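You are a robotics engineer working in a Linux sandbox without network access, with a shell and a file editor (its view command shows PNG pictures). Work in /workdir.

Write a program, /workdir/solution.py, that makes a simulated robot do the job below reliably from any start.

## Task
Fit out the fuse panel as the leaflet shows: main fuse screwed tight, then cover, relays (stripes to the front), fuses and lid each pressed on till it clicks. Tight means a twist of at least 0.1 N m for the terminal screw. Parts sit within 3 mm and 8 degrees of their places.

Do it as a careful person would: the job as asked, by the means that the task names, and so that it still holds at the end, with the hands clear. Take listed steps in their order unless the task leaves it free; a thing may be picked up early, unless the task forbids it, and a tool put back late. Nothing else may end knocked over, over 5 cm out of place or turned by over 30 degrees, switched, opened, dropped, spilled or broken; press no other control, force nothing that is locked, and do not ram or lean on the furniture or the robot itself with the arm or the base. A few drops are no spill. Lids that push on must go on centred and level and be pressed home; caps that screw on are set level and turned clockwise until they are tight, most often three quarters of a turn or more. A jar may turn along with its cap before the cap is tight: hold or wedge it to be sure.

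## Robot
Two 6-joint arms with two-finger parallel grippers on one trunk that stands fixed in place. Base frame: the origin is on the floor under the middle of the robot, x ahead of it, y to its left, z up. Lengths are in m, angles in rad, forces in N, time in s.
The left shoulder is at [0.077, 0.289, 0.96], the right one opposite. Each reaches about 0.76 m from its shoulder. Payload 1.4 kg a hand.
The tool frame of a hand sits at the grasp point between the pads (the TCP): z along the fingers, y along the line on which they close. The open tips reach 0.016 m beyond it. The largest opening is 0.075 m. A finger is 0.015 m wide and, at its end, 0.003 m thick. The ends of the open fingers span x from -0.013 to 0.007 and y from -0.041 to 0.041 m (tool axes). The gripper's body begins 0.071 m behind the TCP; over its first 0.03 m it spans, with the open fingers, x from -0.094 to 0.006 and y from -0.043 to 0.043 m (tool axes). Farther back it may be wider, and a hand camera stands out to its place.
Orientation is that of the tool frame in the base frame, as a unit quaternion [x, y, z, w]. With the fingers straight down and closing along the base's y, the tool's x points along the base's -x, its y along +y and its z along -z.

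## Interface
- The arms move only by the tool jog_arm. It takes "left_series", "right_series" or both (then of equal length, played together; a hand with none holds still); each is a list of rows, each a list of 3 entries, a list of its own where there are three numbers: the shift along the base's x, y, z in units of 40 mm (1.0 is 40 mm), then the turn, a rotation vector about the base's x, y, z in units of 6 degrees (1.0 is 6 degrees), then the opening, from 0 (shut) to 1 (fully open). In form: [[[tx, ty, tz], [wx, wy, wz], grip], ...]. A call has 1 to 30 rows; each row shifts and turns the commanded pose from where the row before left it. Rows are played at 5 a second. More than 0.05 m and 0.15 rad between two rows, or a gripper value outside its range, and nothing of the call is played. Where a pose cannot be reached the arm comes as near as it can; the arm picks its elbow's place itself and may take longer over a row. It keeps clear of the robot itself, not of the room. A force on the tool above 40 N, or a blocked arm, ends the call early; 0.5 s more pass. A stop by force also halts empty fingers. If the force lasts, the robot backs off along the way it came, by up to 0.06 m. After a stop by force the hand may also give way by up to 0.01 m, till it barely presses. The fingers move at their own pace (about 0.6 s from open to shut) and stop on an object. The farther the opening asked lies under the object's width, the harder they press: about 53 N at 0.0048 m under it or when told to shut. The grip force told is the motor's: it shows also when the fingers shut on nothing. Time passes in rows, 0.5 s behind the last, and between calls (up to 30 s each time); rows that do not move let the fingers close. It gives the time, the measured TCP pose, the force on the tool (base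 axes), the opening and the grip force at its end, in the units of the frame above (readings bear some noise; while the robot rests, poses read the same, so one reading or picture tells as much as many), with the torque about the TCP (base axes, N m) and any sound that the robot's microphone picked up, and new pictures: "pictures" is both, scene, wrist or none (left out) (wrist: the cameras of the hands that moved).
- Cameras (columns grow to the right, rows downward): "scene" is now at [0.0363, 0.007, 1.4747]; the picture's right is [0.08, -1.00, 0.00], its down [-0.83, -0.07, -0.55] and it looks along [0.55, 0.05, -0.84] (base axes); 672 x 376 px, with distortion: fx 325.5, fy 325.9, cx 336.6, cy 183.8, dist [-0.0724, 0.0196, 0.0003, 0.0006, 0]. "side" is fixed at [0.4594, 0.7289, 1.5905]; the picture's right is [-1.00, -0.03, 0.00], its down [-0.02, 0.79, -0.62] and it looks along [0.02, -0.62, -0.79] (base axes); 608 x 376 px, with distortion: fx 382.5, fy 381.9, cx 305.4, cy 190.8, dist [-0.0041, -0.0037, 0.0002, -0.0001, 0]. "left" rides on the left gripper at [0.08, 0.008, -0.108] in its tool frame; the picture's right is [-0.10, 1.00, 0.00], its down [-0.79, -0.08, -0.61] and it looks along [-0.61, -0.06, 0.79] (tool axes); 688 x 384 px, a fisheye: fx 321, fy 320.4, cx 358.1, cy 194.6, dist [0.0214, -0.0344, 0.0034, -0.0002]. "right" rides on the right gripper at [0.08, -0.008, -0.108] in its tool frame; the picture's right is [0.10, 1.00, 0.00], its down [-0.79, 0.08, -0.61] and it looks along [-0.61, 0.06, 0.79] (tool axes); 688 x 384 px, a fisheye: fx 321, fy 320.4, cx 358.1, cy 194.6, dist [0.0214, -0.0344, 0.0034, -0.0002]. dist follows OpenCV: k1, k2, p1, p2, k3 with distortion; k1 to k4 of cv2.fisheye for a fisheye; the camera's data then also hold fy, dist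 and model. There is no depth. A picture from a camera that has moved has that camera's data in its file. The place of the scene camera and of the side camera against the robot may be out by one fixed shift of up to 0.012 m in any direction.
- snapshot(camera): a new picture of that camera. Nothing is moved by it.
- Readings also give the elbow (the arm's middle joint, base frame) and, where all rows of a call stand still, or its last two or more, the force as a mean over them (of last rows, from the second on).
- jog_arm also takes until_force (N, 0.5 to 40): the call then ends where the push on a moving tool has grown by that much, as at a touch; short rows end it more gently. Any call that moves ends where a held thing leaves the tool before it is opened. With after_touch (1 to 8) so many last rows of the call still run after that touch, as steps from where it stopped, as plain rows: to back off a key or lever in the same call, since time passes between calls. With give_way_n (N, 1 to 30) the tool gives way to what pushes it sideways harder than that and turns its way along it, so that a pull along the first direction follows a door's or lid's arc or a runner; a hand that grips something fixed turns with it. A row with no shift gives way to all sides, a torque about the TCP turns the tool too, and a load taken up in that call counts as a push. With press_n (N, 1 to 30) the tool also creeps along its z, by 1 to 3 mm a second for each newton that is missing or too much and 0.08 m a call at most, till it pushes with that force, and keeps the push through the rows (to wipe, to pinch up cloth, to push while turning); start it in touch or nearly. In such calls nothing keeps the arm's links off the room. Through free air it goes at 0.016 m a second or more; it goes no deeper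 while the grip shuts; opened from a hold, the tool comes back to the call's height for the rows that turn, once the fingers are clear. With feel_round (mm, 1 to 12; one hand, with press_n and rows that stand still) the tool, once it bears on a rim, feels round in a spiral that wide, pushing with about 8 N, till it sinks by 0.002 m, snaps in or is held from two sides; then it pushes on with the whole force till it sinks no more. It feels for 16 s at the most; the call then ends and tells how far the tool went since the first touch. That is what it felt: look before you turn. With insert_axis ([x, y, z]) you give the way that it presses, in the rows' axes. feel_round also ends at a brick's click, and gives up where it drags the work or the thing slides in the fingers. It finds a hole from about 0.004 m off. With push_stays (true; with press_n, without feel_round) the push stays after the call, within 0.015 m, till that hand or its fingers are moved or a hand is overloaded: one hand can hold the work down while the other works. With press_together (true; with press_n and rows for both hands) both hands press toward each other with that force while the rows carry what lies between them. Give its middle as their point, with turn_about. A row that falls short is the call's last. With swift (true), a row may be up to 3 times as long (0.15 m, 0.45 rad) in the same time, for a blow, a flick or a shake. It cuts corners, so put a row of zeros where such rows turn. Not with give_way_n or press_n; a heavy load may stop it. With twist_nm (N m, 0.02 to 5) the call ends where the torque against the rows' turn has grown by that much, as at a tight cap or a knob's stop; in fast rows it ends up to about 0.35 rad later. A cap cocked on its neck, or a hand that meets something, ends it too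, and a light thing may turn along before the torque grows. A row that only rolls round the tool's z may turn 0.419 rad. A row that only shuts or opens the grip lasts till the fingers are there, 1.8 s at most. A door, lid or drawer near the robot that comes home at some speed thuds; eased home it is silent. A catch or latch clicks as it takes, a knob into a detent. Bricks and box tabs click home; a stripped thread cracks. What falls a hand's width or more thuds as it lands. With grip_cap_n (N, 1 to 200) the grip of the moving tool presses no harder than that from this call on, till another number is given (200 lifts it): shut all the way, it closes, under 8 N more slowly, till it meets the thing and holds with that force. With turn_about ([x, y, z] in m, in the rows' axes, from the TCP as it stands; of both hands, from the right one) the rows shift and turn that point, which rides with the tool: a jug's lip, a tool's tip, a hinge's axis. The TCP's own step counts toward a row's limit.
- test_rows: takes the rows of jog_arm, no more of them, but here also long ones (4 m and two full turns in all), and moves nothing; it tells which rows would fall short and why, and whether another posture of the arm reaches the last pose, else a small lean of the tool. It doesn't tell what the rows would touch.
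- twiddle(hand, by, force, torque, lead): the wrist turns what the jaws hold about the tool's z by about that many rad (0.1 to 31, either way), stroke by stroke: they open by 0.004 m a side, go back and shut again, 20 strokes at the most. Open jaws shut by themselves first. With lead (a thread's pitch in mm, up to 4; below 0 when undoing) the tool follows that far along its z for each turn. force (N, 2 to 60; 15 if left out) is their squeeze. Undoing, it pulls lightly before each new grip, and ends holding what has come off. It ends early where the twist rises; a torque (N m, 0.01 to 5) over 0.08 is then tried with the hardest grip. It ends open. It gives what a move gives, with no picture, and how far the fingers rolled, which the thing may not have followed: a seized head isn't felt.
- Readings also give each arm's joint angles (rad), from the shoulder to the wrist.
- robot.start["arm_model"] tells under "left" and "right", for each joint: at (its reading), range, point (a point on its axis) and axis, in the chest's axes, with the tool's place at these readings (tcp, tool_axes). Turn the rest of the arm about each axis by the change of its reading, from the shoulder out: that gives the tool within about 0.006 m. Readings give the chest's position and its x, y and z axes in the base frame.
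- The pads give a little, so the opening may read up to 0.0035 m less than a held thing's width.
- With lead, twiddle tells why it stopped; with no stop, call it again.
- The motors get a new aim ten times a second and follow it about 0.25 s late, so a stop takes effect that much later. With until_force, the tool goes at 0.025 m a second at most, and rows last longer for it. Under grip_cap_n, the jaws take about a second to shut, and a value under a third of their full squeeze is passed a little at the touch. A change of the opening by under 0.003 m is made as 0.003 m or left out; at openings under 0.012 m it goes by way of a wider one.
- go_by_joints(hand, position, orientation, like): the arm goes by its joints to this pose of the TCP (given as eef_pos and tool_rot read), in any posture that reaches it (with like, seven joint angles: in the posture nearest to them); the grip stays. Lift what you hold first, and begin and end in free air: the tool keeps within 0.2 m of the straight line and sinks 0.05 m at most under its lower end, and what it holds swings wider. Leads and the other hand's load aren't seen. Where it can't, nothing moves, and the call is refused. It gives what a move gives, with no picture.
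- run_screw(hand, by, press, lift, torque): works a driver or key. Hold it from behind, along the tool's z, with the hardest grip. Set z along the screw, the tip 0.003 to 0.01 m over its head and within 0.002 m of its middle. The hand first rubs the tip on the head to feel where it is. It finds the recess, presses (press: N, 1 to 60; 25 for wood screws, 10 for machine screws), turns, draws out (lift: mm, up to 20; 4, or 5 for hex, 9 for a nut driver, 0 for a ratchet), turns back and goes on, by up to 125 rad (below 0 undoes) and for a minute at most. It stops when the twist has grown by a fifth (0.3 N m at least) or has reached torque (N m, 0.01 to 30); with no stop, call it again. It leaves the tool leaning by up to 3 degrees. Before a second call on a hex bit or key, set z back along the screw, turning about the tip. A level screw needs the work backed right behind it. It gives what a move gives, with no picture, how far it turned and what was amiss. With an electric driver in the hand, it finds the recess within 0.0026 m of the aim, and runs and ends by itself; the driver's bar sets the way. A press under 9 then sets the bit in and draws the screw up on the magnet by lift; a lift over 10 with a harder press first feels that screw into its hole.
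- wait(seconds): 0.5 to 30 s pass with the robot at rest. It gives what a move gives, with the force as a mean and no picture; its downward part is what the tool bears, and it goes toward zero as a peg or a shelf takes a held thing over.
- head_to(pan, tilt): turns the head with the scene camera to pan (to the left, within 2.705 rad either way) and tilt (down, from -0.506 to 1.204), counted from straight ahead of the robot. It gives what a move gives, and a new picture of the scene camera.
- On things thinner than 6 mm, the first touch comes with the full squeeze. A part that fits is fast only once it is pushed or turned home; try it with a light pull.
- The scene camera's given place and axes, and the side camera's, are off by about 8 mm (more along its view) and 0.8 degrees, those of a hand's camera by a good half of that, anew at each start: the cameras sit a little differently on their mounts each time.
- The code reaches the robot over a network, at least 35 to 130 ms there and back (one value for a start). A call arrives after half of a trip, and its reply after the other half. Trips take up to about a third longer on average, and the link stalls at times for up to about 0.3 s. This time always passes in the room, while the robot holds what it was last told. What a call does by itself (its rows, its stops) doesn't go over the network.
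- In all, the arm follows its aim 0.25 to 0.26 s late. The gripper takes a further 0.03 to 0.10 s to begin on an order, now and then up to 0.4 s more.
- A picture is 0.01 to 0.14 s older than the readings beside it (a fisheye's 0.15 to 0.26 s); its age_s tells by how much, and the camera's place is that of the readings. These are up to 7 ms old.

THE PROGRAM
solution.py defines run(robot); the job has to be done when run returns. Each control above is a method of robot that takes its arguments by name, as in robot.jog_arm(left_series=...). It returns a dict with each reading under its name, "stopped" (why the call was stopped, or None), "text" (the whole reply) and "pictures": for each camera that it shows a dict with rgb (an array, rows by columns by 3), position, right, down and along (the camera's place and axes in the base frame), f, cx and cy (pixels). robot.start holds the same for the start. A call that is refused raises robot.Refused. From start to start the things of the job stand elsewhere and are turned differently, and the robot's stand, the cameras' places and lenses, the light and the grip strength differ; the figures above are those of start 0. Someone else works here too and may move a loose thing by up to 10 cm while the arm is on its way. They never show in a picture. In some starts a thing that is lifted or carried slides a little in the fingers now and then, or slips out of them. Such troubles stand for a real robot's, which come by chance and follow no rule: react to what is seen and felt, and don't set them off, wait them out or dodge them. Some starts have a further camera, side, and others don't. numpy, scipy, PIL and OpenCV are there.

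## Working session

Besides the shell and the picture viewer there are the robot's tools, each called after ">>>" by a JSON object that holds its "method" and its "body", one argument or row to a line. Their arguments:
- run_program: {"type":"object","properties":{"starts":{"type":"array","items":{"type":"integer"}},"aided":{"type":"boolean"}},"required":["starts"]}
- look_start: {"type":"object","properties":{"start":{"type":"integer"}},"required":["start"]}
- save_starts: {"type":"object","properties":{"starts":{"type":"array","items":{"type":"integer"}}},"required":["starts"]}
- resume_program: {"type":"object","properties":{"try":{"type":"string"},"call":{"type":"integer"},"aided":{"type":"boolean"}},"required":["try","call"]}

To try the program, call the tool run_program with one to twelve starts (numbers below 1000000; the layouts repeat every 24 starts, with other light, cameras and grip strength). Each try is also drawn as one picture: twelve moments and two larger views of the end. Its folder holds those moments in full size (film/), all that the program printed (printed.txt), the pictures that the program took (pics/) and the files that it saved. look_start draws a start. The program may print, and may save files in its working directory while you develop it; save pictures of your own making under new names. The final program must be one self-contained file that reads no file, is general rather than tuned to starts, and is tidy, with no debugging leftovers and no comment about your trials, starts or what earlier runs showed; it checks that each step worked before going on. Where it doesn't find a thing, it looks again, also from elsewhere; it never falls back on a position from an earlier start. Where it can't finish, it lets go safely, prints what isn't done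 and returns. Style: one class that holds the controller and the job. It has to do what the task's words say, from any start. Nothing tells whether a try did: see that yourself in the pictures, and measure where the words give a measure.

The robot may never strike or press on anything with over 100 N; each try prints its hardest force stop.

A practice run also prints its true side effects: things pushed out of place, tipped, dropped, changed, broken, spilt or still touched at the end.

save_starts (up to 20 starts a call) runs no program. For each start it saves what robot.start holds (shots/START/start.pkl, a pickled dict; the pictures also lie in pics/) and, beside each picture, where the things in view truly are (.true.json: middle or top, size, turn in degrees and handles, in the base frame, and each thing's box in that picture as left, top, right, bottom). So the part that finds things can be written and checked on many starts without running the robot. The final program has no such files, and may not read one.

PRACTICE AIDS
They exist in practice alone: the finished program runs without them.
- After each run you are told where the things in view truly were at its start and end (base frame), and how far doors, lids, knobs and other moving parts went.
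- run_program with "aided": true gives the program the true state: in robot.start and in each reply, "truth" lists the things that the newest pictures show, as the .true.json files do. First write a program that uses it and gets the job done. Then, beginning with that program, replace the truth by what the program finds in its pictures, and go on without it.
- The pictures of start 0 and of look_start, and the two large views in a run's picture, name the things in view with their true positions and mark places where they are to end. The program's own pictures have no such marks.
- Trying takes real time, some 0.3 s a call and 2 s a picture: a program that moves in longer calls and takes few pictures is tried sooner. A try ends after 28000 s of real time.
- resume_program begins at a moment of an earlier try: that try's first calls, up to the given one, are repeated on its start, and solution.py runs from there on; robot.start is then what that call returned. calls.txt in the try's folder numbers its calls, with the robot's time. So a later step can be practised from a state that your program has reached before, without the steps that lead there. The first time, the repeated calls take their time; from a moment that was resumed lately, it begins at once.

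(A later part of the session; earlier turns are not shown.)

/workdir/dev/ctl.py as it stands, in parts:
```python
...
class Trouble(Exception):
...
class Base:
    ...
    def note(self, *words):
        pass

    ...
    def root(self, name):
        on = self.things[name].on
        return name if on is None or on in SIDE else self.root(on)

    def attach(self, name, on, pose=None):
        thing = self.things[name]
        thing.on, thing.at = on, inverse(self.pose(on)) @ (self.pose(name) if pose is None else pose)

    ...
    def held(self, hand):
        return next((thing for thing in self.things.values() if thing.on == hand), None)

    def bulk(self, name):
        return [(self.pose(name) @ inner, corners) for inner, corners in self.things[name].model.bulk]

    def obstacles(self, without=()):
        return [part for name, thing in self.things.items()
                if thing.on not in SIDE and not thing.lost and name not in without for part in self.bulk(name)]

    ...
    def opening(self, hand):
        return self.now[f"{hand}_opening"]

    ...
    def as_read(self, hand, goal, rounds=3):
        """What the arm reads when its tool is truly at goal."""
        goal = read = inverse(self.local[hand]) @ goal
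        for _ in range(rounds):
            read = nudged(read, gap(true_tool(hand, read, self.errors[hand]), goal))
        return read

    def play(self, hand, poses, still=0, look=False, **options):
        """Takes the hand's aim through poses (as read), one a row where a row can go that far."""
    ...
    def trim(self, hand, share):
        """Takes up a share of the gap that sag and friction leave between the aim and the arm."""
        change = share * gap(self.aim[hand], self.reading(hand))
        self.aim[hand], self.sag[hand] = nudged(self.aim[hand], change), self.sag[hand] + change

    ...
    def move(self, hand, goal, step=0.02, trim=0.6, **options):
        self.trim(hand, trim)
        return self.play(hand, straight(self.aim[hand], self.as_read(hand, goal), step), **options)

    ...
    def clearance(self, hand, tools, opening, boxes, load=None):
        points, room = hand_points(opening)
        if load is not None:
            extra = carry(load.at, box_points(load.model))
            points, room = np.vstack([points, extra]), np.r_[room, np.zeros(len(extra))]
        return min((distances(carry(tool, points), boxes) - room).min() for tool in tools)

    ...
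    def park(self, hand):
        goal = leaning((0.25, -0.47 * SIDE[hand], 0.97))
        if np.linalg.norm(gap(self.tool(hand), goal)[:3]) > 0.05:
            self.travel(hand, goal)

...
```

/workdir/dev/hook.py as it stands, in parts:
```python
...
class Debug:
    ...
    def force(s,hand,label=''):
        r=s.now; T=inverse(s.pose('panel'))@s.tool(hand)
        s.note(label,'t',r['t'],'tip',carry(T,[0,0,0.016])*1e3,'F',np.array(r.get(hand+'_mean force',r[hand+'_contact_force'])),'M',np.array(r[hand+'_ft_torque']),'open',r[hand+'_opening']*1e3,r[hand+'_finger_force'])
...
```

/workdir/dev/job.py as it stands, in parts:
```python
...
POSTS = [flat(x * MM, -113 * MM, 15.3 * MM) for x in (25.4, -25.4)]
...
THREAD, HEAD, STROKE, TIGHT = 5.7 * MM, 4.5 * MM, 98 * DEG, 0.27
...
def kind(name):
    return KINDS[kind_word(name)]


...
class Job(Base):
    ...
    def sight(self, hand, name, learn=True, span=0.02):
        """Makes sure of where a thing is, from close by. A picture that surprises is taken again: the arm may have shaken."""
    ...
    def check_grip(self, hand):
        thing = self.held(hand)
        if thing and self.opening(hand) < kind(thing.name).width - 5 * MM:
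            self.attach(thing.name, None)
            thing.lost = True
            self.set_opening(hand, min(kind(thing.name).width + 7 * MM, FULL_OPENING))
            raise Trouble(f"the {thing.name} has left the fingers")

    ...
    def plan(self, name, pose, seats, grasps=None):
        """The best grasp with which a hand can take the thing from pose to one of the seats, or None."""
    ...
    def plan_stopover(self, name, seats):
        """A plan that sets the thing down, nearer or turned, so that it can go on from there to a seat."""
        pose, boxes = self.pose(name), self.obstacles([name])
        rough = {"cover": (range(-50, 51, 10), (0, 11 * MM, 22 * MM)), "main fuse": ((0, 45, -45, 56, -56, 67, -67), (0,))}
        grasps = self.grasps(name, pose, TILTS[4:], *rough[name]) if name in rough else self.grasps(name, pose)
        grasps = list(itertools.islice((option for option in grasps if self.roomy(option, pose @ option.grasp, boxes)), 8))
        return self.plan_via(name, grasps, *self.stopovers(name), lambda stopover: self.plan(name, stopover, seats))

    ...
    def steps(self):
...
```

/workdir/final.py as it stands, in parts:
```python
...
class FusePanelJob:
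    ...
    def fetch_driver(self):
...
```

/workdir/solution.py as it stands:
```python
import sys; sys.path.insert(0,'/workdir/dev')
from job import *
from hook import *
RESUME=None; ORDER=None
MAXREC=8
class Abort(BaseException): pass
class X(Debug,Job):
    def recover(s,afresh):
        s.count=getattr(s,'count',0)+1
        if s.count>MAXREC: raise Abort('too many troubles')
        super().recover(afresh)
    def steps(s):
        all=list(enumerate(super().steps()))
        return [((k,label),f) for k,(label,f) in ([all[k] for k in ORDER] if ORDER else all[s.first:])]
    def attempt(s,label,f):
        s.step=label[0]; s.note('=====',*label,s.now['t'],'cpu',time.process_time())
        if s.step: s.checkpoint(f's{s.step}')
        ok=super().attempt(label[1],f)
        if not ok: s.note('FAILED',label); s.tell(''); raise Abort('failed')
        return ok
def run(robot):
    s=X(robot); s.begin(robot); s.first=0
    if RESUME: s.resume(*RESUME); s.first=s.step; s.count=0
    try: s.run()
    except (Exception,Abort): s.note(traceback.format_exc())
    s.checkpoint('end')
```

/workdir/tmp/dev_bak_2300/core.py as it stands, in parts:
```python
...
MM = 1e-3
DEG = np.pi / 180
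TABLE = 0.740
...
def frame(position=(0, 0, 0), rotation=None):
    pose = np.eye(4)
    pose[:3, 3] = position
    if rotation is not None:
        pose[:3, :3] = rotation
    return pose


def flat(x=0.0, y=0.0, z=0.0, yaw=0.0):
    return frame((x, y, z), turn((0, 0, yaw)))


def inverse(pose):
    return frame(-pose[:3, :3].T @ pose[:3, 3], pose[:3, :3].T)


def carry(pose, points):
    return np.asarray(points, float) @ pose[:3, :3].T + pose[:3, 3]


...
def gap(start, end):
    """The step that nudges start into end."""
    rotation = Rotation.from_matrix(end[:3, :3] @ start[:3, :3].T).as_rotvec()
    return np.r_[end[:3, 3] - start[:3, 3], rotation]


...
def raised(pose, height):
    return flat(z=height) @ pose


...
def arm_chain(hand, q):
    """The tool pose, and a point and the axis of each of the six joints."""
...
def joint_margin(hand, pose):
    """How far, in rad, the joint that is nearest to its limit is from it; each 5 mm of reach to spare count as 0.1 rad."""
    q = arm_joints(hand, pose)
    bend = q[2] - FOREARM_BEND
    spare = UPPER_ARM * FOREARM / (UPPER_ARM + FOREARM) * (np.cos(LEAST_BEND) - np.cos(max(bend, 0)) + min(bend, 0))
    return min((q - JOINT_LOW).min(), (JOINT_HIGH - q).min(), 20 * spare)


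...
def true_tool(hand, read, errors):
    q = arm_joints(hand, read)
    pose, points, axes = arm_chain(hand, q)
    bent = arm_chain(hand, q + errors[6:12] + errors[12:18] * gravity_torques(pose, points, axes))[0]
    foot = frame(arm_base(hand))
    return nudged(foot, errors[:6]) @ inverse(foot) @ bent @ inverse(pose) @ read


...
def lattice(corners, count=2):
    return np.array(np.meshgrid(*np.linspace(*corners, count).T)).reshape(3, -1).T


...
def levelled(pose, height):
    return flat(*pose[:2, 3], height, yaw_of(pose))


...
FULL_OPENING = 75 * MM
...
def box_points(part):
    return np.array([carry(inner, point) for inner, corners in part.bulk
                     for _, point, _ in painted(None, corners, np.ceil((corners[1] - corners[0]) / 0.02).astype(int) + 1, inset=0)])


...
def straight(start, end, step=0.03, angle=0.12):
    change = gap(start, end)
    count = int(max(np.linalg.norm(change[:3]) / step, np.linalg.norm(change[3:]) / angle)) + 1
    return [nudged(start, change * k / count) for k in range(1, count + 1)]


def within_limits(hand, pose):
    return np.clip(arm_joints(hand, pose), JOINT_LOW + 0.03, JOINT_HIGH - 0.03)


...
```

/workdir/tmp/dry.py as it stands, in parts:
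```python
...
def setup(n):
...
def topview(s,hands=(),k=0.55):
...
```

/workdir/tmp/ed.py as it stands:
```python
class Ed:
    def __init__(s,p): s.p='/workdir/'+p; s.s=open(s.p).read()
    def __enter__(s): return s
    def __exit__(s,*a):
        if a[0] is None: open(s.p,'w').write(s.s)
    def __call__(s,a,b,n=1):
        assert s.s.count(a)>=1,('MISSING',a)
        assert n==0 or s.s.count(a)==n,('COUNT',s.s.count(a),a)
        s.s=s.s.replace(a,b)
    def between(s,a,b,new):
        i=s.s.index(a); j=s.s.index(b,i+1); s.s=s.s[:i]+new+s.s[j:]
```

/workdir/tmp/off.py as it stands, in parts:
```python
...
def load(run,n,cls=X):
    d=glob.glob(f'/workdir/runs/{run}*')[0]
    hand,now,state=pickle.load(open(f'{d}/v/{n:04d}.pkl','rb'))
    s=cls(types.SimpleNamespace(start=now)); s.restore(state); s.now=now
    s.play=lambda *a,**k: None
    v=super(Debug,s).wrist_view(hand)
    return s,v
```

```bash
cd /workdir && cp -r dev tmp/dev_bak_0030 && cat > tmp/e3.py <<'EOF'
import sys; sys.path.insert(0,'/workdir/tmp')
from ed import Ed
with Ed('dev/core.py') as e:
    e.between('''def swept(hand, start, end):''','''        steps = np.array([gap(a, b)''','''def between(hand, start, end, count):
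    """The poses from start to end at which all joints have turned by so many even steps."""
    return [arm_chain(hand, q)[0] for q in np.linspace(within_limits(hand, start), within_limits(hand, end), count + 1)]


def swept(hand, start, end):
    """The poses, a row apart, on the way along which all joints turn evenly."""
    for count in range(1, 200):
        poses = between(hand, start, end, count)
''')
with Ed('dev/ctl.py') as e:
    e.between('''    def clearance(self''','''    def park(self''','''    def clearance(self, hand, tools, opening, boxes, load=None):
        points, room = hand_points(opening, load)
        return min((distances(carry(tool, points), boxes) - room).min() for tool in tools)

    def low_way(self, hand, start, end):
        """A way that keeps the hand's load just over what is beneath it, so that it cannot fall far; None if there is none."""
        (points, room), level, ways = hand_points(self.opening(hand), self.held(hand)), min(start[2, 3], end[2, 3]), []
        boxes = [part for part in self.obstacles() if distances(np.linspace(start[:3, 3], end[:3, 3], 9), [part], False).min() < 0.25]

        def headroom(read):
            lift, shape = 0.0, carry(self.local[hand] @ true_tool(hand, read, self.errors[hand]), points)
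            while lift < 0.16 and (lack := 13 * MM - (distances(shape + (0, 0, lift), boxes) - room).min()) > 0:
                lift += max(lack, 4 * MM)
            return lift

        for shares in ((0.5, 0.5), *itertools.permutations((0, 0.35, 0.65, 1), 2)):
            corners = start[:2, 3] + np.array([(0, 0), shares, (1, 1)]) * (end - start)[:2, 3]
            lengths = np.cumsum([0, *np.linalg.norm(np.diff(corners, axis=0), axis=1)])
            count = 2 * max(int(lengths[-1] / 0.024) + 1, len(swept(hand, start, end)))
            along = np.linspace(0, lengths[-1], count + 1)
            poses = [frame((*(np.interp(at, lengths, column) for column in corners.T), level), pose[:3, :3])
                     for at, pose in zip(along, between(hand, start, end, count))]
            needs = np.maximum([headroom(pose) for pose in poses], [start[2, 3] - level, *[0] * (count - 1), end[2, 3] - level])
            lifts = (needs - 0.8 * np.maximum(np.abs(along[:, None] - along) - 0.016, 0)).max(1)
            poses = [raised(pose, lift) for pose, lift in zip(poses, lifts)]
            if needs.max() < 0.16 and min(joint_margin(hand, pose) for pose in poses) > 0.02:
                ways.append(((0.03 + lifts.mean()) * lengths[-1], straight(start, poses[0], 0.02) + poses[2::2] + straight(poses[-1], end, 0.02)))
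        self.note("low way", len(ways), ways and np.round([(pose[2, 3] - TABLE) / MM for pose in min(ways, key=lambda way: way[0])[1]]))
        return min(ways, key=lambda way: way[0])[1] if ways else None

    def high_way(self, hand, start, end):
        """A way over the top of whatever stands between start and end."""
        boxes, best = self.obstacles(), None
        for lift in (0, 0.015, 0.03, 0.05, 0.075, 0.1, 0.13):
            height = min(start[2, 3], end[2, 3]) + lift
            up, down = (raised(pose, max(height - pose[2, 3], 0)) for pose in (start, end))
            across = swept(hand, up, down)
            truly = [true_tool(hand, pose, self.errors[hand]) for pose in across]
            tools = [pose for a, b in zip(truly, truly[1:]) for pose in straight(a, b, 0.012)] or truly
            room = self.clearance(hand, tools, max(self.opening(hand), self.grip[hand] * FULL_OPENING), boxes, self.held(hand))
            if best is None or room > best[0]:
                best = room, (straight(start, up) if height > start[2, 3] else []) + across + (straight(down, end) if height > end[2, 3] else [])
            if room > 0.02:
                break
        self.note("travel room", best[0] / MM, "lift", lift)
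        if best[0] < -3 * MM or joint_margin(hand, end) < -0.15:
            raise Trouble(f"the {hand} arm has no free way to its goal")
        return best[1]

    def travel(self, hand, goal, look=False):
        self.trim(hand, 0.7)
        path, end = [self.aim[hand]], self.as_read(hand, goal)
        for pose in self.held(hand) and self.low_way(hand, path[0], end) or self.high_way(hand, path[0], end):
            path += straight(path[-1], arm_chain(hand, within_limits(hand, pose))[0], 0.045, 0.14)
        if self.play(hand, path[1:], look=look):
            if self.held(hand):
                self.play(hand, [], 3)
            raise Trouble(f"the {hand} arm was stopped on its way: {self.now['stopped']}")

''')
with Ed('dev/core.py') as e:
    e('''def hand_points(opening):
    """Points all over the fingers, the gripper, the wrist and the camera, and the room that each of them wants."""''',
    '''def hand_points(opening, load=None):
    """Points all over the fingers, the gripper, the wrist, the camera and any load, and the room that each of them wants."""''')
    e('''    return points, np.clip((-points[:, 2] - 10 * MM) * 0.08, 0, 7 * MM)
''','''    extra = carry(load.at, box_points(load.model)) if load else np.zeros((0, 3))
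    return np.vstack([points, extra]), np.r_[np.clip((-points[:, 2] - 10 * MM) * 0.08, 0, 7 * MM), np.zeros(len(extra))]
''')
    e('''def distances(points, boxes):
    """How far each point is from the table and the nearest of the (pose, corners) boxes; below zero inside."""''',
    '''def distances(points, boxes, table=True):
    """How far each point is from the nearest of the (pose, corners) boxes and the table; below zero inside."""''')
    e('''    return np.minimum(away.min(0), points[:, 2] - TABLE)''','''    return np.minimum(away.min(0), points[:, 2] - TABLE) if table else away.min(0)''')
with Ed('dev/job.py') as e:
    e('''def sizes(sides, play=0.7, stray=1.2, **millimetres):
    return SimpleNamespace(sides=sides, play=play * MM, stray=stray * MM, **{key: value * MM for key, value in millimetres.items()})''',
    '''def sizes(sides, squeeze, play=0.7, stray=1.2, **millimetres):
    return SimpleNamespace(sides=sides, squeeze=squeeze, play=play * MM, stray=stray * MM, **{key: value * MM for key, value in millimetres.items()})''')
    e('''# For each kind of part: from how many sides it can be taken, its width there, its top and foot, how deep the fingers
# take it, the heights over its seat at which it first hovers and at which it sticks if amiss, its play in the seat,
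# and how far it may stray along the fingers unseen.
''','''# For each kind of part: from how many sides it can be taken, how hard it is held while carried, its width there,
# its top and foot, how deep the fingers take it, the heights over its seat at which it first hovers and at which it
# sticks if amiss, its play in the seat, and how far it may stray along the fingers unseen.
GENTLY, FIRMLY = 15, 200
''')
    for a,b in (('"main": sizes(2,','GENTLY'),('"screw": sizes(24,','FIRMLY'),('"driver": sizes(4,','FIRMLY'),('"cover": sizes(2,','GENTLY'),('"relay": sizes(4,','GENTLY'),('"fuse": sizes(2,','GENTLY'),('"lid": sizes(2,','FIRMLY')):
        e(a,f'{a} {b},')
    e('''grip_cap_n=200)''','''grip_cap_n=FIRMLY)''')
    e('''size.entry + 6 * MM), 8 * MM, trim=1)
        self.check_grip(hand)''','''size.entry + 6 * MM), 8 * MM, trim=1, grip_cap_n=size.squeeze)
        self.force(hand, "lifted")
        self.check_grip(hand)''')
    e('''                self.move(hand, goal, 0.01, look=True)
            self.sight(hand, root)''','''                self.move(hand, goal, 0.01, look=True, grip_cap_n=FIRMLY)
            self.sight(hand, root)''')
EOF
python tmp/e3.py && grep -n "distances(" dev/job.py | wc -l && cat > tmp/lw.py <<'EOF'
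from dry import *
ims=[]
for n in map(int,sys.argv[1:]):
    s,miss=setup(n); out=[]; t0=time.time(); im=topview(s,k=0.9); k=0.9
    def px(P): P=np.atleast_2d(P); return np.round(np.c_[(0.6-P[:,1])*1000*k,(0.95-P[:,0])*1000*k]).astype(np.int32)
    def carry_(name,p,seat,hover):
        t=s.things[name]; size=kind(name); start=raised(s.pose(name)@p.grasp,size.entry+6*MM); end=raised(seat,hover)@p.hold
        s.tool=lambda h: start; s.opening=lambda h: size.width
        t.on,t.at=p.hand,inverse(p.hold); t1=time.time()
        w=s.low_way(p.hand,start,end); dt=time.time()-t1; h=s.high_way(p.hand,start,end)
        def low(W): 
            P=[start]+W; z=np.array([carry(T@t.at,box_points(t.model))[:,2].min()-TABLE for T in P])*1e3; d=np.linalg.norm(np.diff([T[:3,3] for T in P],axis=0),axis=1)
            return f'{(z[1:]*d).sum()/d.sum():.0f}/{z.max():.0f}({len(W)})'
        if w:
            P=[start]+w; fine=[q for a,b in zip(P,P[1:]) for q in straight(a,b,0.004)][6:-6]
            c=s.clearance(p.hand,fine,size.width,s.obstacles(),t)
            for a,b in zip(P,P[1:]):
                z=np.clip((carry(b@t.at,box_points(t.model))[:,2].min()-TABLE-0.04)/0.04,0,1)
                cv2.line(im,tuple(px(a[:3,3])[0].tolist()),tuple(px(b[:3,3])[0].tolist()),(int(255*z),int(160*(1-z)),0),1)
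        out.append(f'{name[0]} {low(h)}>'+(f'{low(w)}c{c*1e3:.0f}' if w else 'NONE')+(f' {dt:.0f}s' if dt>3 else ''))
    def fetch(name,seats):
        seats=[s.pose('panel')@x for x in seats]; p=s.plan(name,s.pose(name),seats)
        if not p:
            q=s.plan_stopover(name,seats); carry_(name,q,q.seat,0.02)
            s.attach(name,q.holder,q.seat); p=s.plan(name,s.pose(name),seats)
        carry_(name,p,p.seat,kind(name).hover)
        s.attach(name,'panel',p.seat); s.things[name].fast=True
    s.click_in=fetch
    fetch("main fuse", [flat(0, -113 * MM, 14.3 * MM, yaw) for yaw in (0, np.pi)])
    for j,post in enumerate(POSTS): fetch(f'screw {j}',[raised(post, THREAD) @ flat(yaw=yaw * DEG) for yaw in range(0, 360, 15)])
    for j,(label,f) in enumerate(s.steps()):
        if j>=7: f()
    print(n,' | '.join(out),f'{time.time()-t0:.0f}s',flush=True); ims.append(im[150:,100:980])
cv2.imwrite(f'lw{sys.argv[1]}.png',np.vstack(ims)[:,:,::-1])
EOF
cd tmp; (timeout 400 python lw.py 15 21 > o1.txt 2>&1 & timeout 400 python lw.py 1 3 > o2.txt 2>&1; wait); cat o1.txt o2.txt; python -c "
import cv2,numpy as np
cv2.imwrite('a.png',np.hstack([cv2.imread('lw15.png'),cv2.imread('lw1.png')]))"
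```

```text
10
15 m 71/75(7)>49/66(8)c14 5s | s 70/74(12)>45/66(11)c14 6s | s 90/99(11)>43/65(11)c16 8s | c 55/70(10)>31/61(12)c5 | c 85/98(14)>43/73(15)c15 11s | r 89/107(19)>55/76(16)c13 12s | r 82/92(11)>43/55(14)c14 7s | r 78/82(11)>39/51(12)c13 7s | r 78/82(18)>40/51(16)c14 9s | f 63/66(9)>40/50(10)c13 8s | f 80/90(10)>45/50(10)c13 7s | f 84/96(12)>42/50(12)c13 9s | f 81/88(13)>47/61(16)c13 10s | f 79/88(10)>42/50(12)c13 9s | f 78/86(9)>43/50(10)c14 8s | f 81/88(13)>46/60(15)c14 16s | f 83/92(12)>40/50(13)c13 12s | l 83/89(15)>64/76(17)c14 48s 257s
1 m 85/100(13)>48/70(10)c12 8s | m 66/69(8)>60/66(7)c18 4s | s 66/74(10)>54/66(10)c17 6s | s 89/99(12)>55/72(12)c13 11s | c 88/98(11)>42/73(12)c17 7s | r 92/107(14)>46/65(15)c13 8s | r 78/84(10)>42/51(12)c13 8s | r 81/88(11)>39/51(13)c13 8s | r 45/51(17)>37/43(16)c17 8s | r 82/92(13)>53/74(12)c13 9s | f 61/63(11)>38/50(13)c13 7s | f 81/89(11)>42/50(13)c13 8s | f 85/94(13)>40/50(16)c13 12s | f 77/82(16)>43/58(18)c13 16s | f 80/86(12)>40/50(15)c16 11s | f 79/85(11)>40/50(13)c13 10s | f 80/84(15)>44/56(18)c13 17s | f 82/89(14)>38/50(17)c14 15s | l 83/89(13)>62/72(16)c13 54s 309s[ WARN:0@0.022] global loadsave.cpp:275 findDecoder imread_('lw15.png'): can't open/read file: check file path/integrity
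[ WARN:0@0.022] global loadsave.cpp:275 findDecoder imread_('lw1.png'): can't open/read file: check file path/integrity
Traceback (most recent call last):
  File "<string>", line 3, in <module>
    cv2.imwrite('a.png',np.hstack([cv2.imread('lw15.png'),cv2.imread('lw1.png')]))
    ~~~~~~~~~~~^^^^^^^^^^^^^^^^^^^^^^^^^^^^^^^^^^^^^^^^^^^^^^^^^^^^^^^^^^^^^^^^^^^
cv2.error: OpenCV(4.12.0) :-1: error: (-5:Bad argument) in function 'imwrite'
> Overload resolution failed:
>  - img data type = object is not supported
>  - Expected Ptr<cv::UMat> for argument 'img'
```

View /workdir/tmp/a.png

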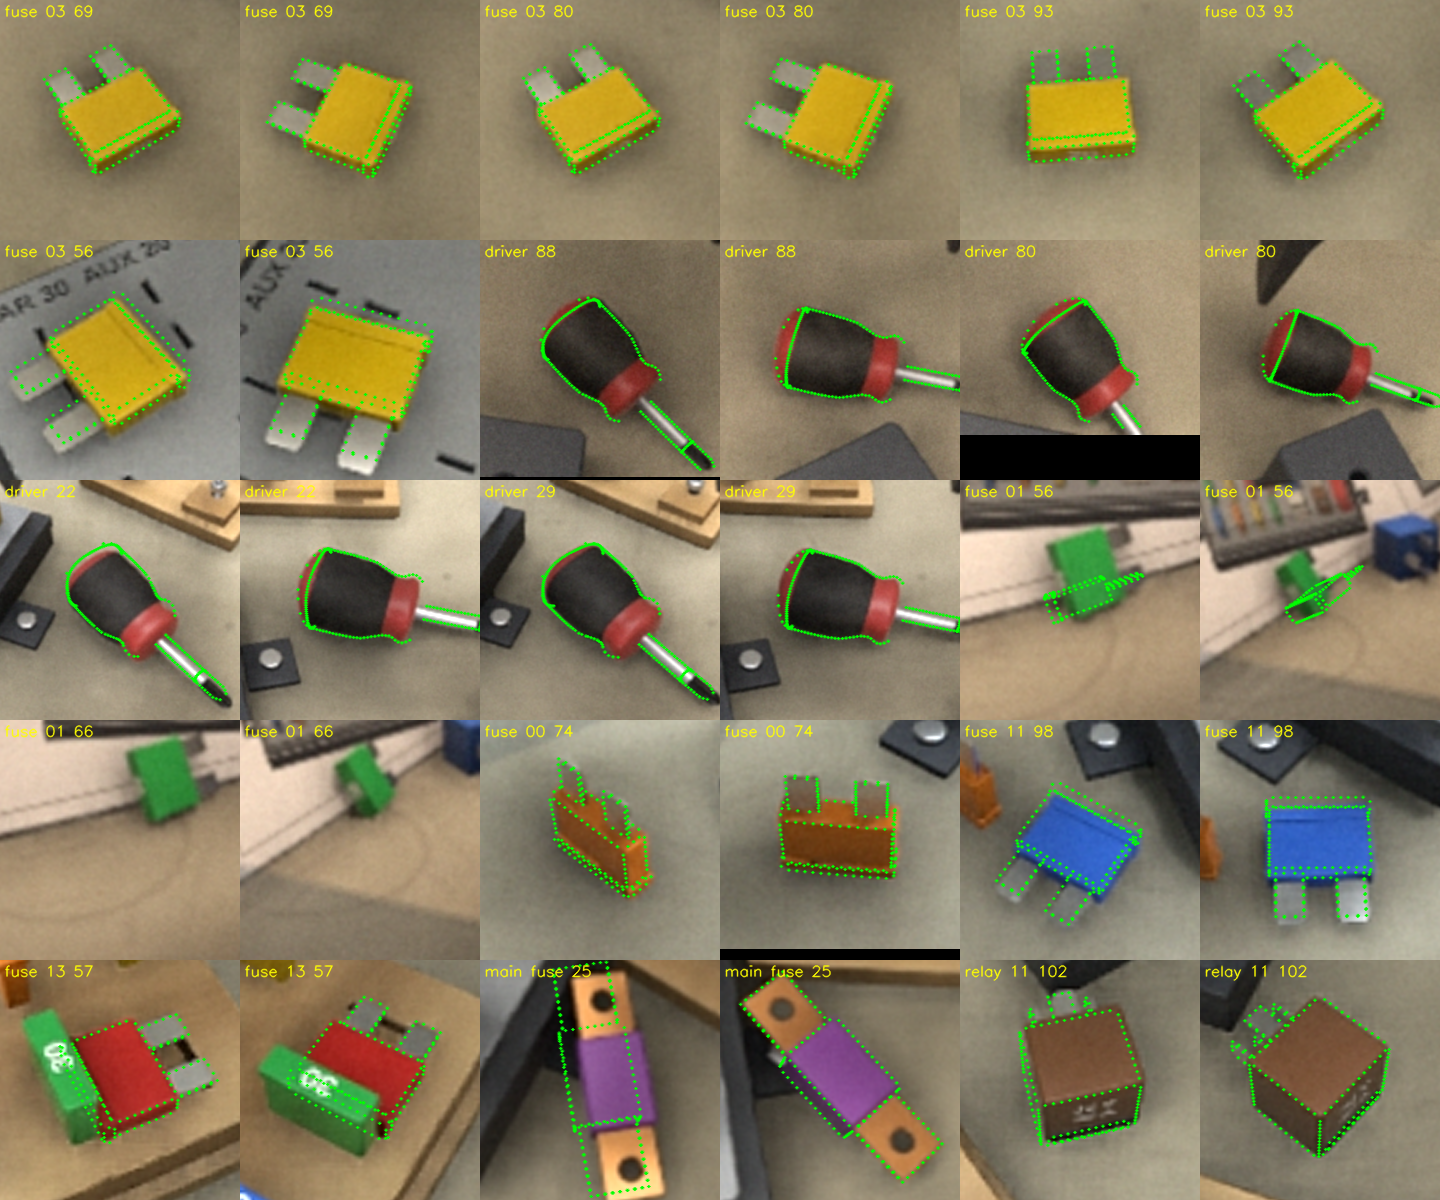

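```bash
cd /workdir && cat > tmp/e4.py <<'EOF'
import sys; sys.path.insert(0,'/workdir/tmp')
from ed import Ed
with Ed('dev/core.py') as e:
    e('''def distances(points, boxes, table=True):
    """How far each point is from the nearest of the (pose, corners) boxes and the table; below zero inside."""''','''def distances(points, boxes):
    """How far each point is from the table and the nearest of the (pose, corners) boxes; below zero inside."""''')
    e('''    return np.minimum(away.min(0), points[:, 2] - TABLE) if table else away.min(0)
''','''    return np.minimum(away.min(0), points[:, 2] - TABLE)


def least_heights(points, room, boxes):
    """How high each point has to be to keep its room over the table and over the (pose, corners) boxes."""
    heights = np.zeros(points.shape[:-1]) + TABLE + room
    for pose, corners in boxes:
        into = inverse(levelled(pose, 0))
        hull, local = carry(into @ pose, lattice(corners)), carry(into, points)
        spare = room ** 2 - sum((local[..., k] - local[..., k].clip(hull[:, k].min(), hull[:, k].max())) ** 2 for k in (0, 1))
        heights = np.maximum(heights, (spare > 0) * (hull[:, 2].max() + np.sqrt(np.abs(spare))))
    return heights
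''')
with Ed('dev/ctl.py') as e:
    e.between('''        (points, room), level, ways =''','''        for shares in ((0.5, 0.5)''','''        points, room = hand_points(self.opening(hand), self.held(hand))
        level, rows, ways = min(start[2, 3], end[2, 3]), len(swept(hand, start, end)), []
''')
    e('''len(swept(hand, start, end)))
            along''','''rows)
            along''')
    e('''            needs = np.maximum([headroom(pose) for pose in poses], [start''','''            shapes = np.array([carry(self.local[hand] @ true_tool(hand, pose, self.errors[hand]), points) for pose in poses])
            needs = (least_heights(shapes, room + 13 * MM, self.obstacles()) - shapes[..., 2]).max(1)
            needs = np.maximum(needs, [start''')
EOF
python tmp/e4.py; cd tmp; (timeout 300 python lw.py 15 21 > o1.txt 2>&1 & timeout 300 python lw.py 1 3 > o2.txt 2>&1; wait); cat o1.txt o2.txt; python -c "
import cv2,numpy as np
cv2.imwrite('a.png',np.hstack([cv2.imread('lw15.png'),cv2.imread('lw1.png')]))"
```

```text
15 m 71/75(7)>48/66(8)c13 | s 70/74(12)>43/65(11)c13 | s 90/99(11)>40/65(11)c13 | c 55/70(10)>29/59(11)c5 | c 85/98(14)>40/69(15)c13 | r 89/107(19)>53/72(16)c13 | r 82/92(11)>47/59(12)c11 | r 78/82(11)>38/51(12)c13 | r 78/82(18)>38/51(16)c13 | f 63/66(9)>38/50(10)c13 | f 80/90(10)>43/50(10)c13 | f 84/96(12)>41/50(12)c13 | f 81/88(13)>49/64(15)c12 | f 79/88(10)>39/50(12)c13 | f 78/86(9)>41/50(10)c13 | f 81/88(13)>44/57(15)c12 | f 83/92(12)>38/50(13)c13 | l 83/89(15)>61/73(17)c13 78s
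21 m 69/75(5)>56/66(6)c14 | s 71/75(7)>46/65(8)c13 | s 88/99(9)>45/65(8)c13 | c 90/98(11)>43/69(12)c13 | r 84/94(15)>54/72(14)c13 | r 83/94(11)>40/51(13)c13 | r 87/101(12)>38/51(13)c13 | r 86/99(20)>39/51(18)c13 | f 64/68(9)>38/50(11)c13 | f 81/92(10)>43/50(11)c13 | f 89/104(13)>40/50(14)c13 | f 84/93(14)>44/62(16)c13 | f 64/68(10)>38/50(12)c13 | f 79/87(9)>41/50(11)c13 | f 83/91(14)>41/56(16)c13 | f 86/98(12)>38/50(15)c13 | l 84/89(15)>62/72(17)c13 51s
1 m 85/100(13)>46/66(10)c12 | m 66/69(8)>59/66(7)c15 | s 66/74(10)>51/65(10)c13 | s 89/99(12)>52/68(12)c12 | c 88/98(11)>41/69(12)c13 | r 92/107(14)>51/61(13)c12 | r 78/84(10)>40/51(12)c13 | r 81/88(11)>38/51(13)c13 | r 45/51(17)>33/39(16)c13 | r 82/92(13)>52/72(12)c12 | f 61/63(11)>36/50(13)c12 | f 81/89(11)>40/50(13)c13 | f 85/94(13)>39/50(16)c13 | f 77/82(16)>42/57(18)c13 | f 80/86(12)>37/50(15)c13 | f 79/85(11)>38/50(13)c13 | f 80/84(15)>42/56(18)c12 | f 82/89(14)>36/50(17)c13 | l 83/89(13)>60/72(16)c13 88s
3 m 70/75(10)>53/66(9)c14 | s 69/74(10)>49/65(9)c13 | s 88/99(12)>45/65(9)c13 | c 49/70(18)>30/42(17)c12 | c 110/123(16)>73/113(19)c13 | r 85/96(16)>55/72(14)c13 | r 82/93(10)>41/51(11)c13 | r 86/98(12)>38/51(12)c13 | r 82/92(19)>40/51(17)c13 | f 64/67(10)>47/60(13)c12 | f 81/91(11)>40/50(12)c13 | f 87/99(13)>40/50(15)c13 | f 83/89(16)>46/60(18)c13 | f 80/87(12)>45/60(13)c13 | f 79/86(11)>37/50(14)c13 | f 82/89(15)>46/64(17)c13 | f 85/95(14)>38/50(16)c13 | l 83/89(14)>61/73(17)c13 66s
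```

View /workdir/tmp/a.png

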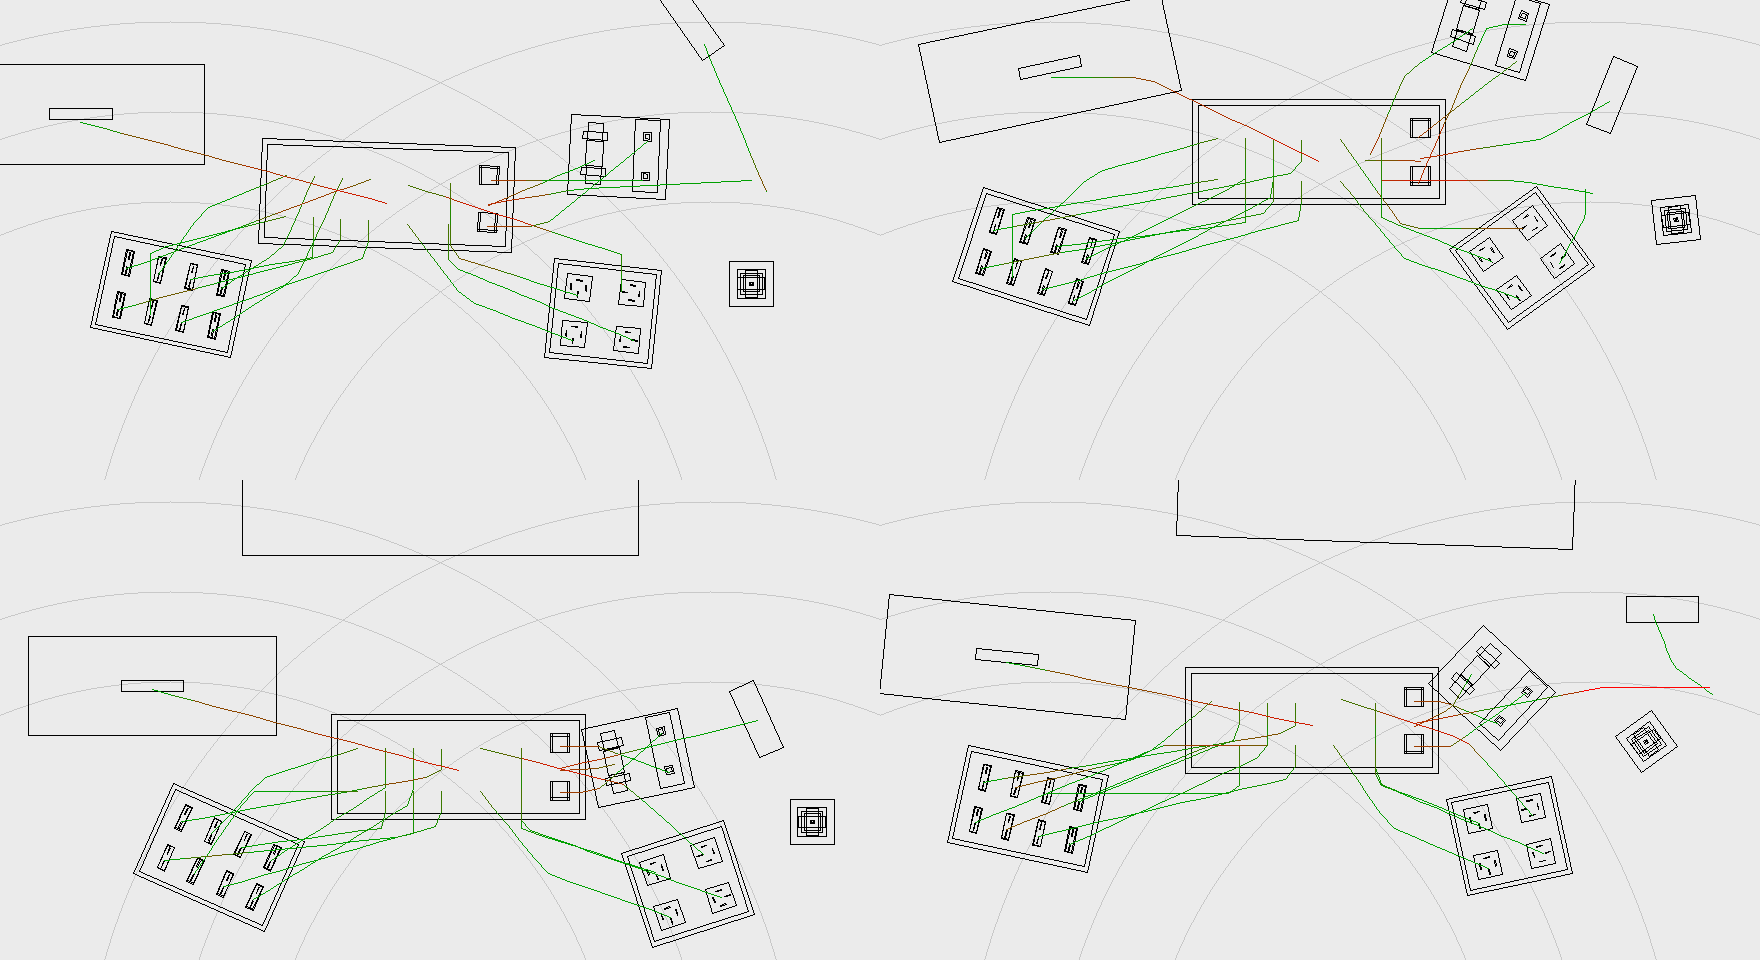

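```bash
cd /workdir && cat > tmp/e5.py <<'EOF'
import sys; sys.path.insert(0,'/workdir/tmp')
from ed import Ed
with Ed('dev/ctl.py') as e:
    e('''    def obstacles(self, without=()):
        return [part for name, thing in self.things.items()
                if thing.on not in SIDE and not thing.lost and name not in without for part in self.bulk(name)]
''','''    def obstacles(self, without=(), doubt=0.0):
        """The boxes that the things fill, widened by doubt for those that only the scene camera has found."""
        return [(pose, corners + np.outer((-doubt, doubt), (1, 1, 0)) * (not self.things[self.root(name)].found))
                for name, thing in self.things.items() if thing.on not in SIDE and not thing.lost and name not in without
                for pose, corners in self.bulk(name)]
''')
    e('''        level, rows, ways = min(start[2, 3], end[2, 3]), len(swept(hand, start, end)), []
''','''        level, rows = min(start[2, 3], end[2, 3]), len(swept(hand, start, end))
        boxes, ways = self.obstacles(doubt=0.015), []
''')
    e('room + 13 * MM, self.obstacles())','room + 13 * MM, boxes)')
with Ed('dev/exp_fall.py') as e:
    e("LISTS={28:(8,12,'driver'),51:(7,13,9),32:(1,14,11),73:('driver',15,16)}","LISTS={28:(1,2,8,-9,-12),51:(7,12,13,-10,-14),32:(1,2,3,-15,-11),73:(0,12,-16,-8,20)}")
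    e("s.count=0; s.armed=True; label,f=('driver',s.driver) if k=='driver' else steps[k]","s.count=0; s.armed=k<0; label,f=('driver',s.driver) if k==0 else steps[abs(k)]")
    e("if s.now['t']>520: break","if s.now['t']>300: break")
    e("        if s.armed:\n            hand=s.fetch_driver()","        if True:\n            hand=s.fetch_driver()")
    e("s.count>3","s.count>2")
EOF
python tmp/e5.py && cp dev/exp_fall.py solution.py && python -c "
import sys; sys.path.insert(0,'dev'); import job"
```

```text
(no output)
```

>>> {"method": "run_program", "body": {
  "starts": [28,51,32,73],
  "aided": true
}}

```text
start 28: the program ran to its end; ended at 848 s after 209 calls; force stops 0; side effects: none; picture: runs/068_start28/film.png
truly, at the start (base frame, m): main fuse middle [0.676, -0.053, 0.763], turned -95.0 degrees; green fuse middle [0.475, 0.275, 0.771], turned -90.0 degrees; yellow fuse middle [0.426, 0.311, 0.771], turned -90.0 degrees; red fuse middle [0.427, 0.203, 0.771], turned -90.0 degrees; orange fuse middle [0.475, 0.239, 0.771], turned -90.0 degrees; blue fuse middle [0.427, 0.275, 0.771], turned -90.0 degrees; orange fuse middle [0.474, 0.311, 0.771], turned -90.0 degrees; yellow fuse middle [0.475, 0.203, 0.771], turned -90.0 degrees; green fuse middle [0.427, 0.239, 0.771], turned -90.0 degrees; blue relay middle [0.509, -0.198, 0.773], turned -179.0 degrees; white relay middle [0.455, -0.138, 0.773], turned -89.0 degrees; white relay middle [0.507, -0.138, 0.773], turned -89.0 degrees; brown relay middle [0.457, -0.198, 0.773], turned 1.0 degrees; terminal screw middle [0.649, -0.109, 0.76], turned -95.0 degrees; terminal screw middle [0.693, -0.113, 0.76], turned -95.0 degrees; terminal cover middle [0.656, -0.198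, 0.755], turned -112.0 degrees
truly, at the end (base frame, m): main fuse middle [0.565, -0.053, 0.787], turned -90.0 degrees; green fuse middle [0.522, 0.392, 0.744], turned 131.0 degrees; yellow fuse middle [0.426, 0.311, 0.771], turned -90.0 degrees; red fuse middle [0.427, 0.203, 0.771], turned -90.0 degrees; orange fuse middle [0.475, 0.239, 0.771], turned -90.0 degrees; blue fuse middle [0.427, 0.275, 0.771], turned -90.0 degrees; orange fuse middle [0.474, 0.311, 0.771], turned -90.0 degrees; yellow fuse middle [0.475, 0.203, 0.771], turned -90.0 degrees; green fuse middle [0.427, 0.239, 0.771], turned -90.0 degrees; blue relay middle [0.589, 0.036, 0.778], turned -90.0 degrees; white relay middle [0.455, -0.139, 0.773], turned -89.0 degrees; white relay middle [0.582, -0.173, 0.754], turned -83.0 degrees; brown relay middle [0.456, -0.198, 0.773], turned 1.0 degrees; terminal screw middle [0.59, -0.053, 0.787], turned -131.0 degrees; terminal screw middle [0.693, -0.113, 0.76], turned -95.0 degrees; terminal cover middle [0.656, -0.198, 0.755], turned -112.0 degrees
a white relay: let go for practice
a white relay: no grasp stands the relay 00 up
a white relay: no grasp stands the relay 00 up
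a green fuse: let go for practice
a green fuse: the fingers did not shut on the fuse 01
a green fuse: no grasp stands the fuse 01 up

start 51: the program ran to its end; ended at 425 s after 129 calls; force stops 0; side effects: none; picture: runs/068_start51/film.png
truly, at the start (base frame, m): main fuse middle [0.572, -0.172, 0.761], turned -133.0 degrees; green fuse middle [0.446, 0.337, 0.771], turned -103.0 degrees; yellow fuse middle [0.407, 0.383, 0.771], turned -103.0 degrees; red fuse middle [0.383, 0.278, 0.771], turned -103.0 degrees; orange fuse middle [0.438, 0.302, 0.771], turned -103.0 degrees; blue fuse middle [0.399, 0.348, 0.771], turned -103.0 degrees; orange fuse middle [0.454, 0.373, 0.771], turned -103.0 degrees; yellow fuse middle [0.43, 0.267, 0.771], turned -103.0 degrees; green fuse middle [0.391, 0.313, 0.771], turned -103.0 degrees; blue relay middle [0.42, -0.234, 0.773], turned -168.0 degrees; white relay middle [0.356, -0.186, 0.773], turned -78.0 degrees; white relay middle [0.407, -0.175, 0.773], turned -78.0 degrees; brown relay middle [0.369, -0.245, 0.773], turned 12.0 degrees; terminal screw middle [0.512, -0.226, 0.76], turned -122.0 degrees; terminal cover middle [0.64, -0.38, 0.755], turned -180.0 degrees; fuse panel lid middle [0.587, 0.348, 0.772], turned -96.0 degrees
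truly, at the end (base frame, m): main fuse middle [0.572, -0.172, 0.761], turned -133.0 degrees; green fuse middle [0.539, 0.122, 0.775], turned -90.0 degrees; yellow fuse middle [0.407, 0.383, 0.771], turned -103.0 degrees; red fuse middle [0.383, 0.278, 0.771], turned -103.0 degrees; orange fuse middle [0.438, 0.302, 0.771], turned -103.0 degrees; blue fuse middle [0.399, 0.348, 0.771], turned -103.0 degrees; orange fuse middle [0.454, 0.373, 0.771], turned -103.0 degrees; yellow fuse middle [0.539, 0.091, 0.775], turned -90.0 degrees; green fuse middle [0.391, 0.313, 0.771], turned -103.0 degrees; blue relay middle [0.42, -0.234, 0.773], turned -168.0 degrees; white relay middle [0.356, -0.186, 0.773], turned -78.0 degrees; white relay middle [0.491, -0.014, 0.778], turned -90.0 degrees; brown relay middle [0.369, -0.245, 0.773], turned 12.0 degrees; terminal screw middle [0.512, -0.226, 0.76], turned -122.0 degrees; terminal screw middle [0.549, -0.249, 0.76], turned -122.0 degrees; terminal cover middle [0.515, -0.103, 0.785], turned -90.0 degrees
a white relay: let go for practice

start 32: the program ran to its end; ended at 715 s after 180 calls; force stops 1, the hardest at 41 N; side effects: none; picture: runs/068_start32/film.png
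truly, at the start (base frame, m): main fuse middle [0.532, -0.176, 0.763], turned -105.0 degrees; green fuse middle [0.378, 0.296, 0.771], turned -87.0 degrees; yellow fuse middle [0.328, 0.329, 0.771], turned -87.0 degrees; red fuse middle [0.334, 0.221, 0.771], turned -87.0 degrees; orange fuse middle [0.38, 0.26, 0.771], turned -87.0 degrees; blue fuse middle [0.33, 0.293, 0.771], turned -87.0 degrees; orange fuse middle [0.376, 0.332, 0.771], turned -87.0 degrees; yellow fuse middle [0.382, 0.224, 0.771], turned -87.0 degrees; green fuse middle [0.332, 0.257, 0.771], turned -87.0 degrees; blue relay middle [0.385, -0.249, 0.773], turned -168.0 degrees; white relay middle [0.321, -0.201, 0.773], turned -78.0 degrees; white relay middle [0.372, -0.19, 0.773], turned -78.0 degrees; brown relay middle [0.334, -0.26, 0.773], turned 12.0 degrees; terminal screw middle [0.495, -0.226, 0.76], turned -105.0 degrees; terminal cover middle [0.431, -0.353, 0.755], turned -115.0 degrees; fuse panel lid middle [0.545, 0.321, 0.772], turned -80.0 degrees
truly, at the end (base frame, m): main fuse middle [0.465, -0.103, 0.787], turned -90.0 degrees; green fuse middle [0.378, 0.296, 0.771], turned -87.0 degrees; yellow fuse middle [0.328, 0.329, 0.771], turned -87.0 degrees; red fuse middle [0.334, 0.221, 0.771], turned -87.0 degrees; orange fuse middle [0.38, 0.26, 0.771], turned -87.0 degrees; blue fuse middle [0.33, 0.293, 0.771], turned -87.0 degrees; orange fuse middle [0.352, 0.113, 0.744], turned -159.0 degrees; yellow fuse middle [0.382, 0.224, 0.771], turned -87.0 degrees; green fuse middle [0.332, 0.257, 0.771], turned -87.0 degrees; blue relay middle [0.385, -0.249, 0.773], turned -168.0 degrees; white relay middle [0.321, -0.201, 0.773], turned -78.0 degrees; white relay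 middle [0.372, -0.19, 0.773], turned -78.0 degrees; brown relay middle [0.334, -0.26, 0.773], turned 12.0 degrees; terminal screw middle [0.49, -0.103, 0.787], turned -131.0 degrees; terminal screw middle [0.439, -0.103, 0.787], turned -113.0 degrees; terminal cover middle [0.431, -0.353, 0.755], turned -115.0 degrees
a orange fuse: the right arm was stopped on its way: stopped in row 2 (right hand): the force on the tool passed its limit at 41 N (the readings are from after the stop); the commanded pose is now the measured one
a orange fuse: let go for practice
a orange fuse: no grasp stands the fuse 00 up

start 73: the program ran to its end; ended at 318 s after 106 calls; force stops 0; side effects: none; picture: runs/068_start73/film.png
truly, at the start (base frame, m): main fuse middle [0.762, -0.164, 0.763], turned -107.0 degrees; green fuse middle [0.527, 0.325, 0.771], turned -108.0 degrees; yellow fuse middle [0.493, 0.375, 0.771], turned -108.0 degrees; red fuse middle [0.459, 0.272, 0.771], turned -108.0 degrees; orange fuse middle [0.516, 0.291, 0.771], turned -108.0 degrees; blue fuse middle [0.482, 0.341, 0.771], turned -108.0 degrees; orange fuse middle [0.539, 0.359, 0.771], turned -108.0 degrees; yellow fuse middle [0.504, 0.257, 0.771], turned -108.0 degrees; green fuse middle [0.47, 0.306, 0.771], turned -108.0 degrees; blue relay middle [0.536, -0.233, 0.773], turned -144.0 degrees; white relay middle [0.459, -0.215, 0.773], turned -54.0 degrees; white relay middle [0.501, -0.184, 0.773], turned -54.0 degrees; brown relay middle [0.494, -0.264, 0.773], turned 36.0 degrees; terminal screw middle [0.724, -0.213, 0.76], turned -107.0 degrees; terminal screw middle [0.766, -0.226, 0.76], turned -107.0 degrees; terminal cover middle [0.678, -0.324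, 0.755], turned -112.0 degrees
truly, at the end (base frame, m): main fuse middle [0.762, -0.164, 0.763], turned -107.0 degrees; green fuse middle [0.639, 0.122, 0.775], turned -90.0 degrees; yellow fuse middle [0.493, 0.375, 0.771], turned -108.0 degrees; red fuse middle [0.459, 0.272, 0.771], turned -108.0 degrees; orange fuse middle [0.516, 0.291, 0.771], turned -108.0 degrees; blue fuse middle [0.591, 0.122, 0.775], turned -90.0 degrees; orange fuse middle [0.538, 0.36, 0.771], turned -108.0 degrees; yellow fuse middle [0.504, 0.257, 0.771], turned -108.0 degrees; green fuse middle [0.47, 0.306, 0.771], turned -109.0 degrees; blue relay middle [0.536, -0.233, 0.773], turned -144.0 degrees; white relay middle [0.459, -0.215, 0.773], turned -54.0 degrees; white relay middle [0.501, -0.184, 0.773], turned -54.0 degrees; brown relay middle [0.494, -0.264, 0.773], turned 36.0 degrees; terminal screw middle [0.724, -0.213, 0.76], turned -107.0 degrees; terminal screw middle [0.766, -0.226, 0.76], turned -107.0 degrees; terminal cover middle [0.678, -0.324, 0.755], turned -112.0 degrees
a blue fuse: let go for practice
```

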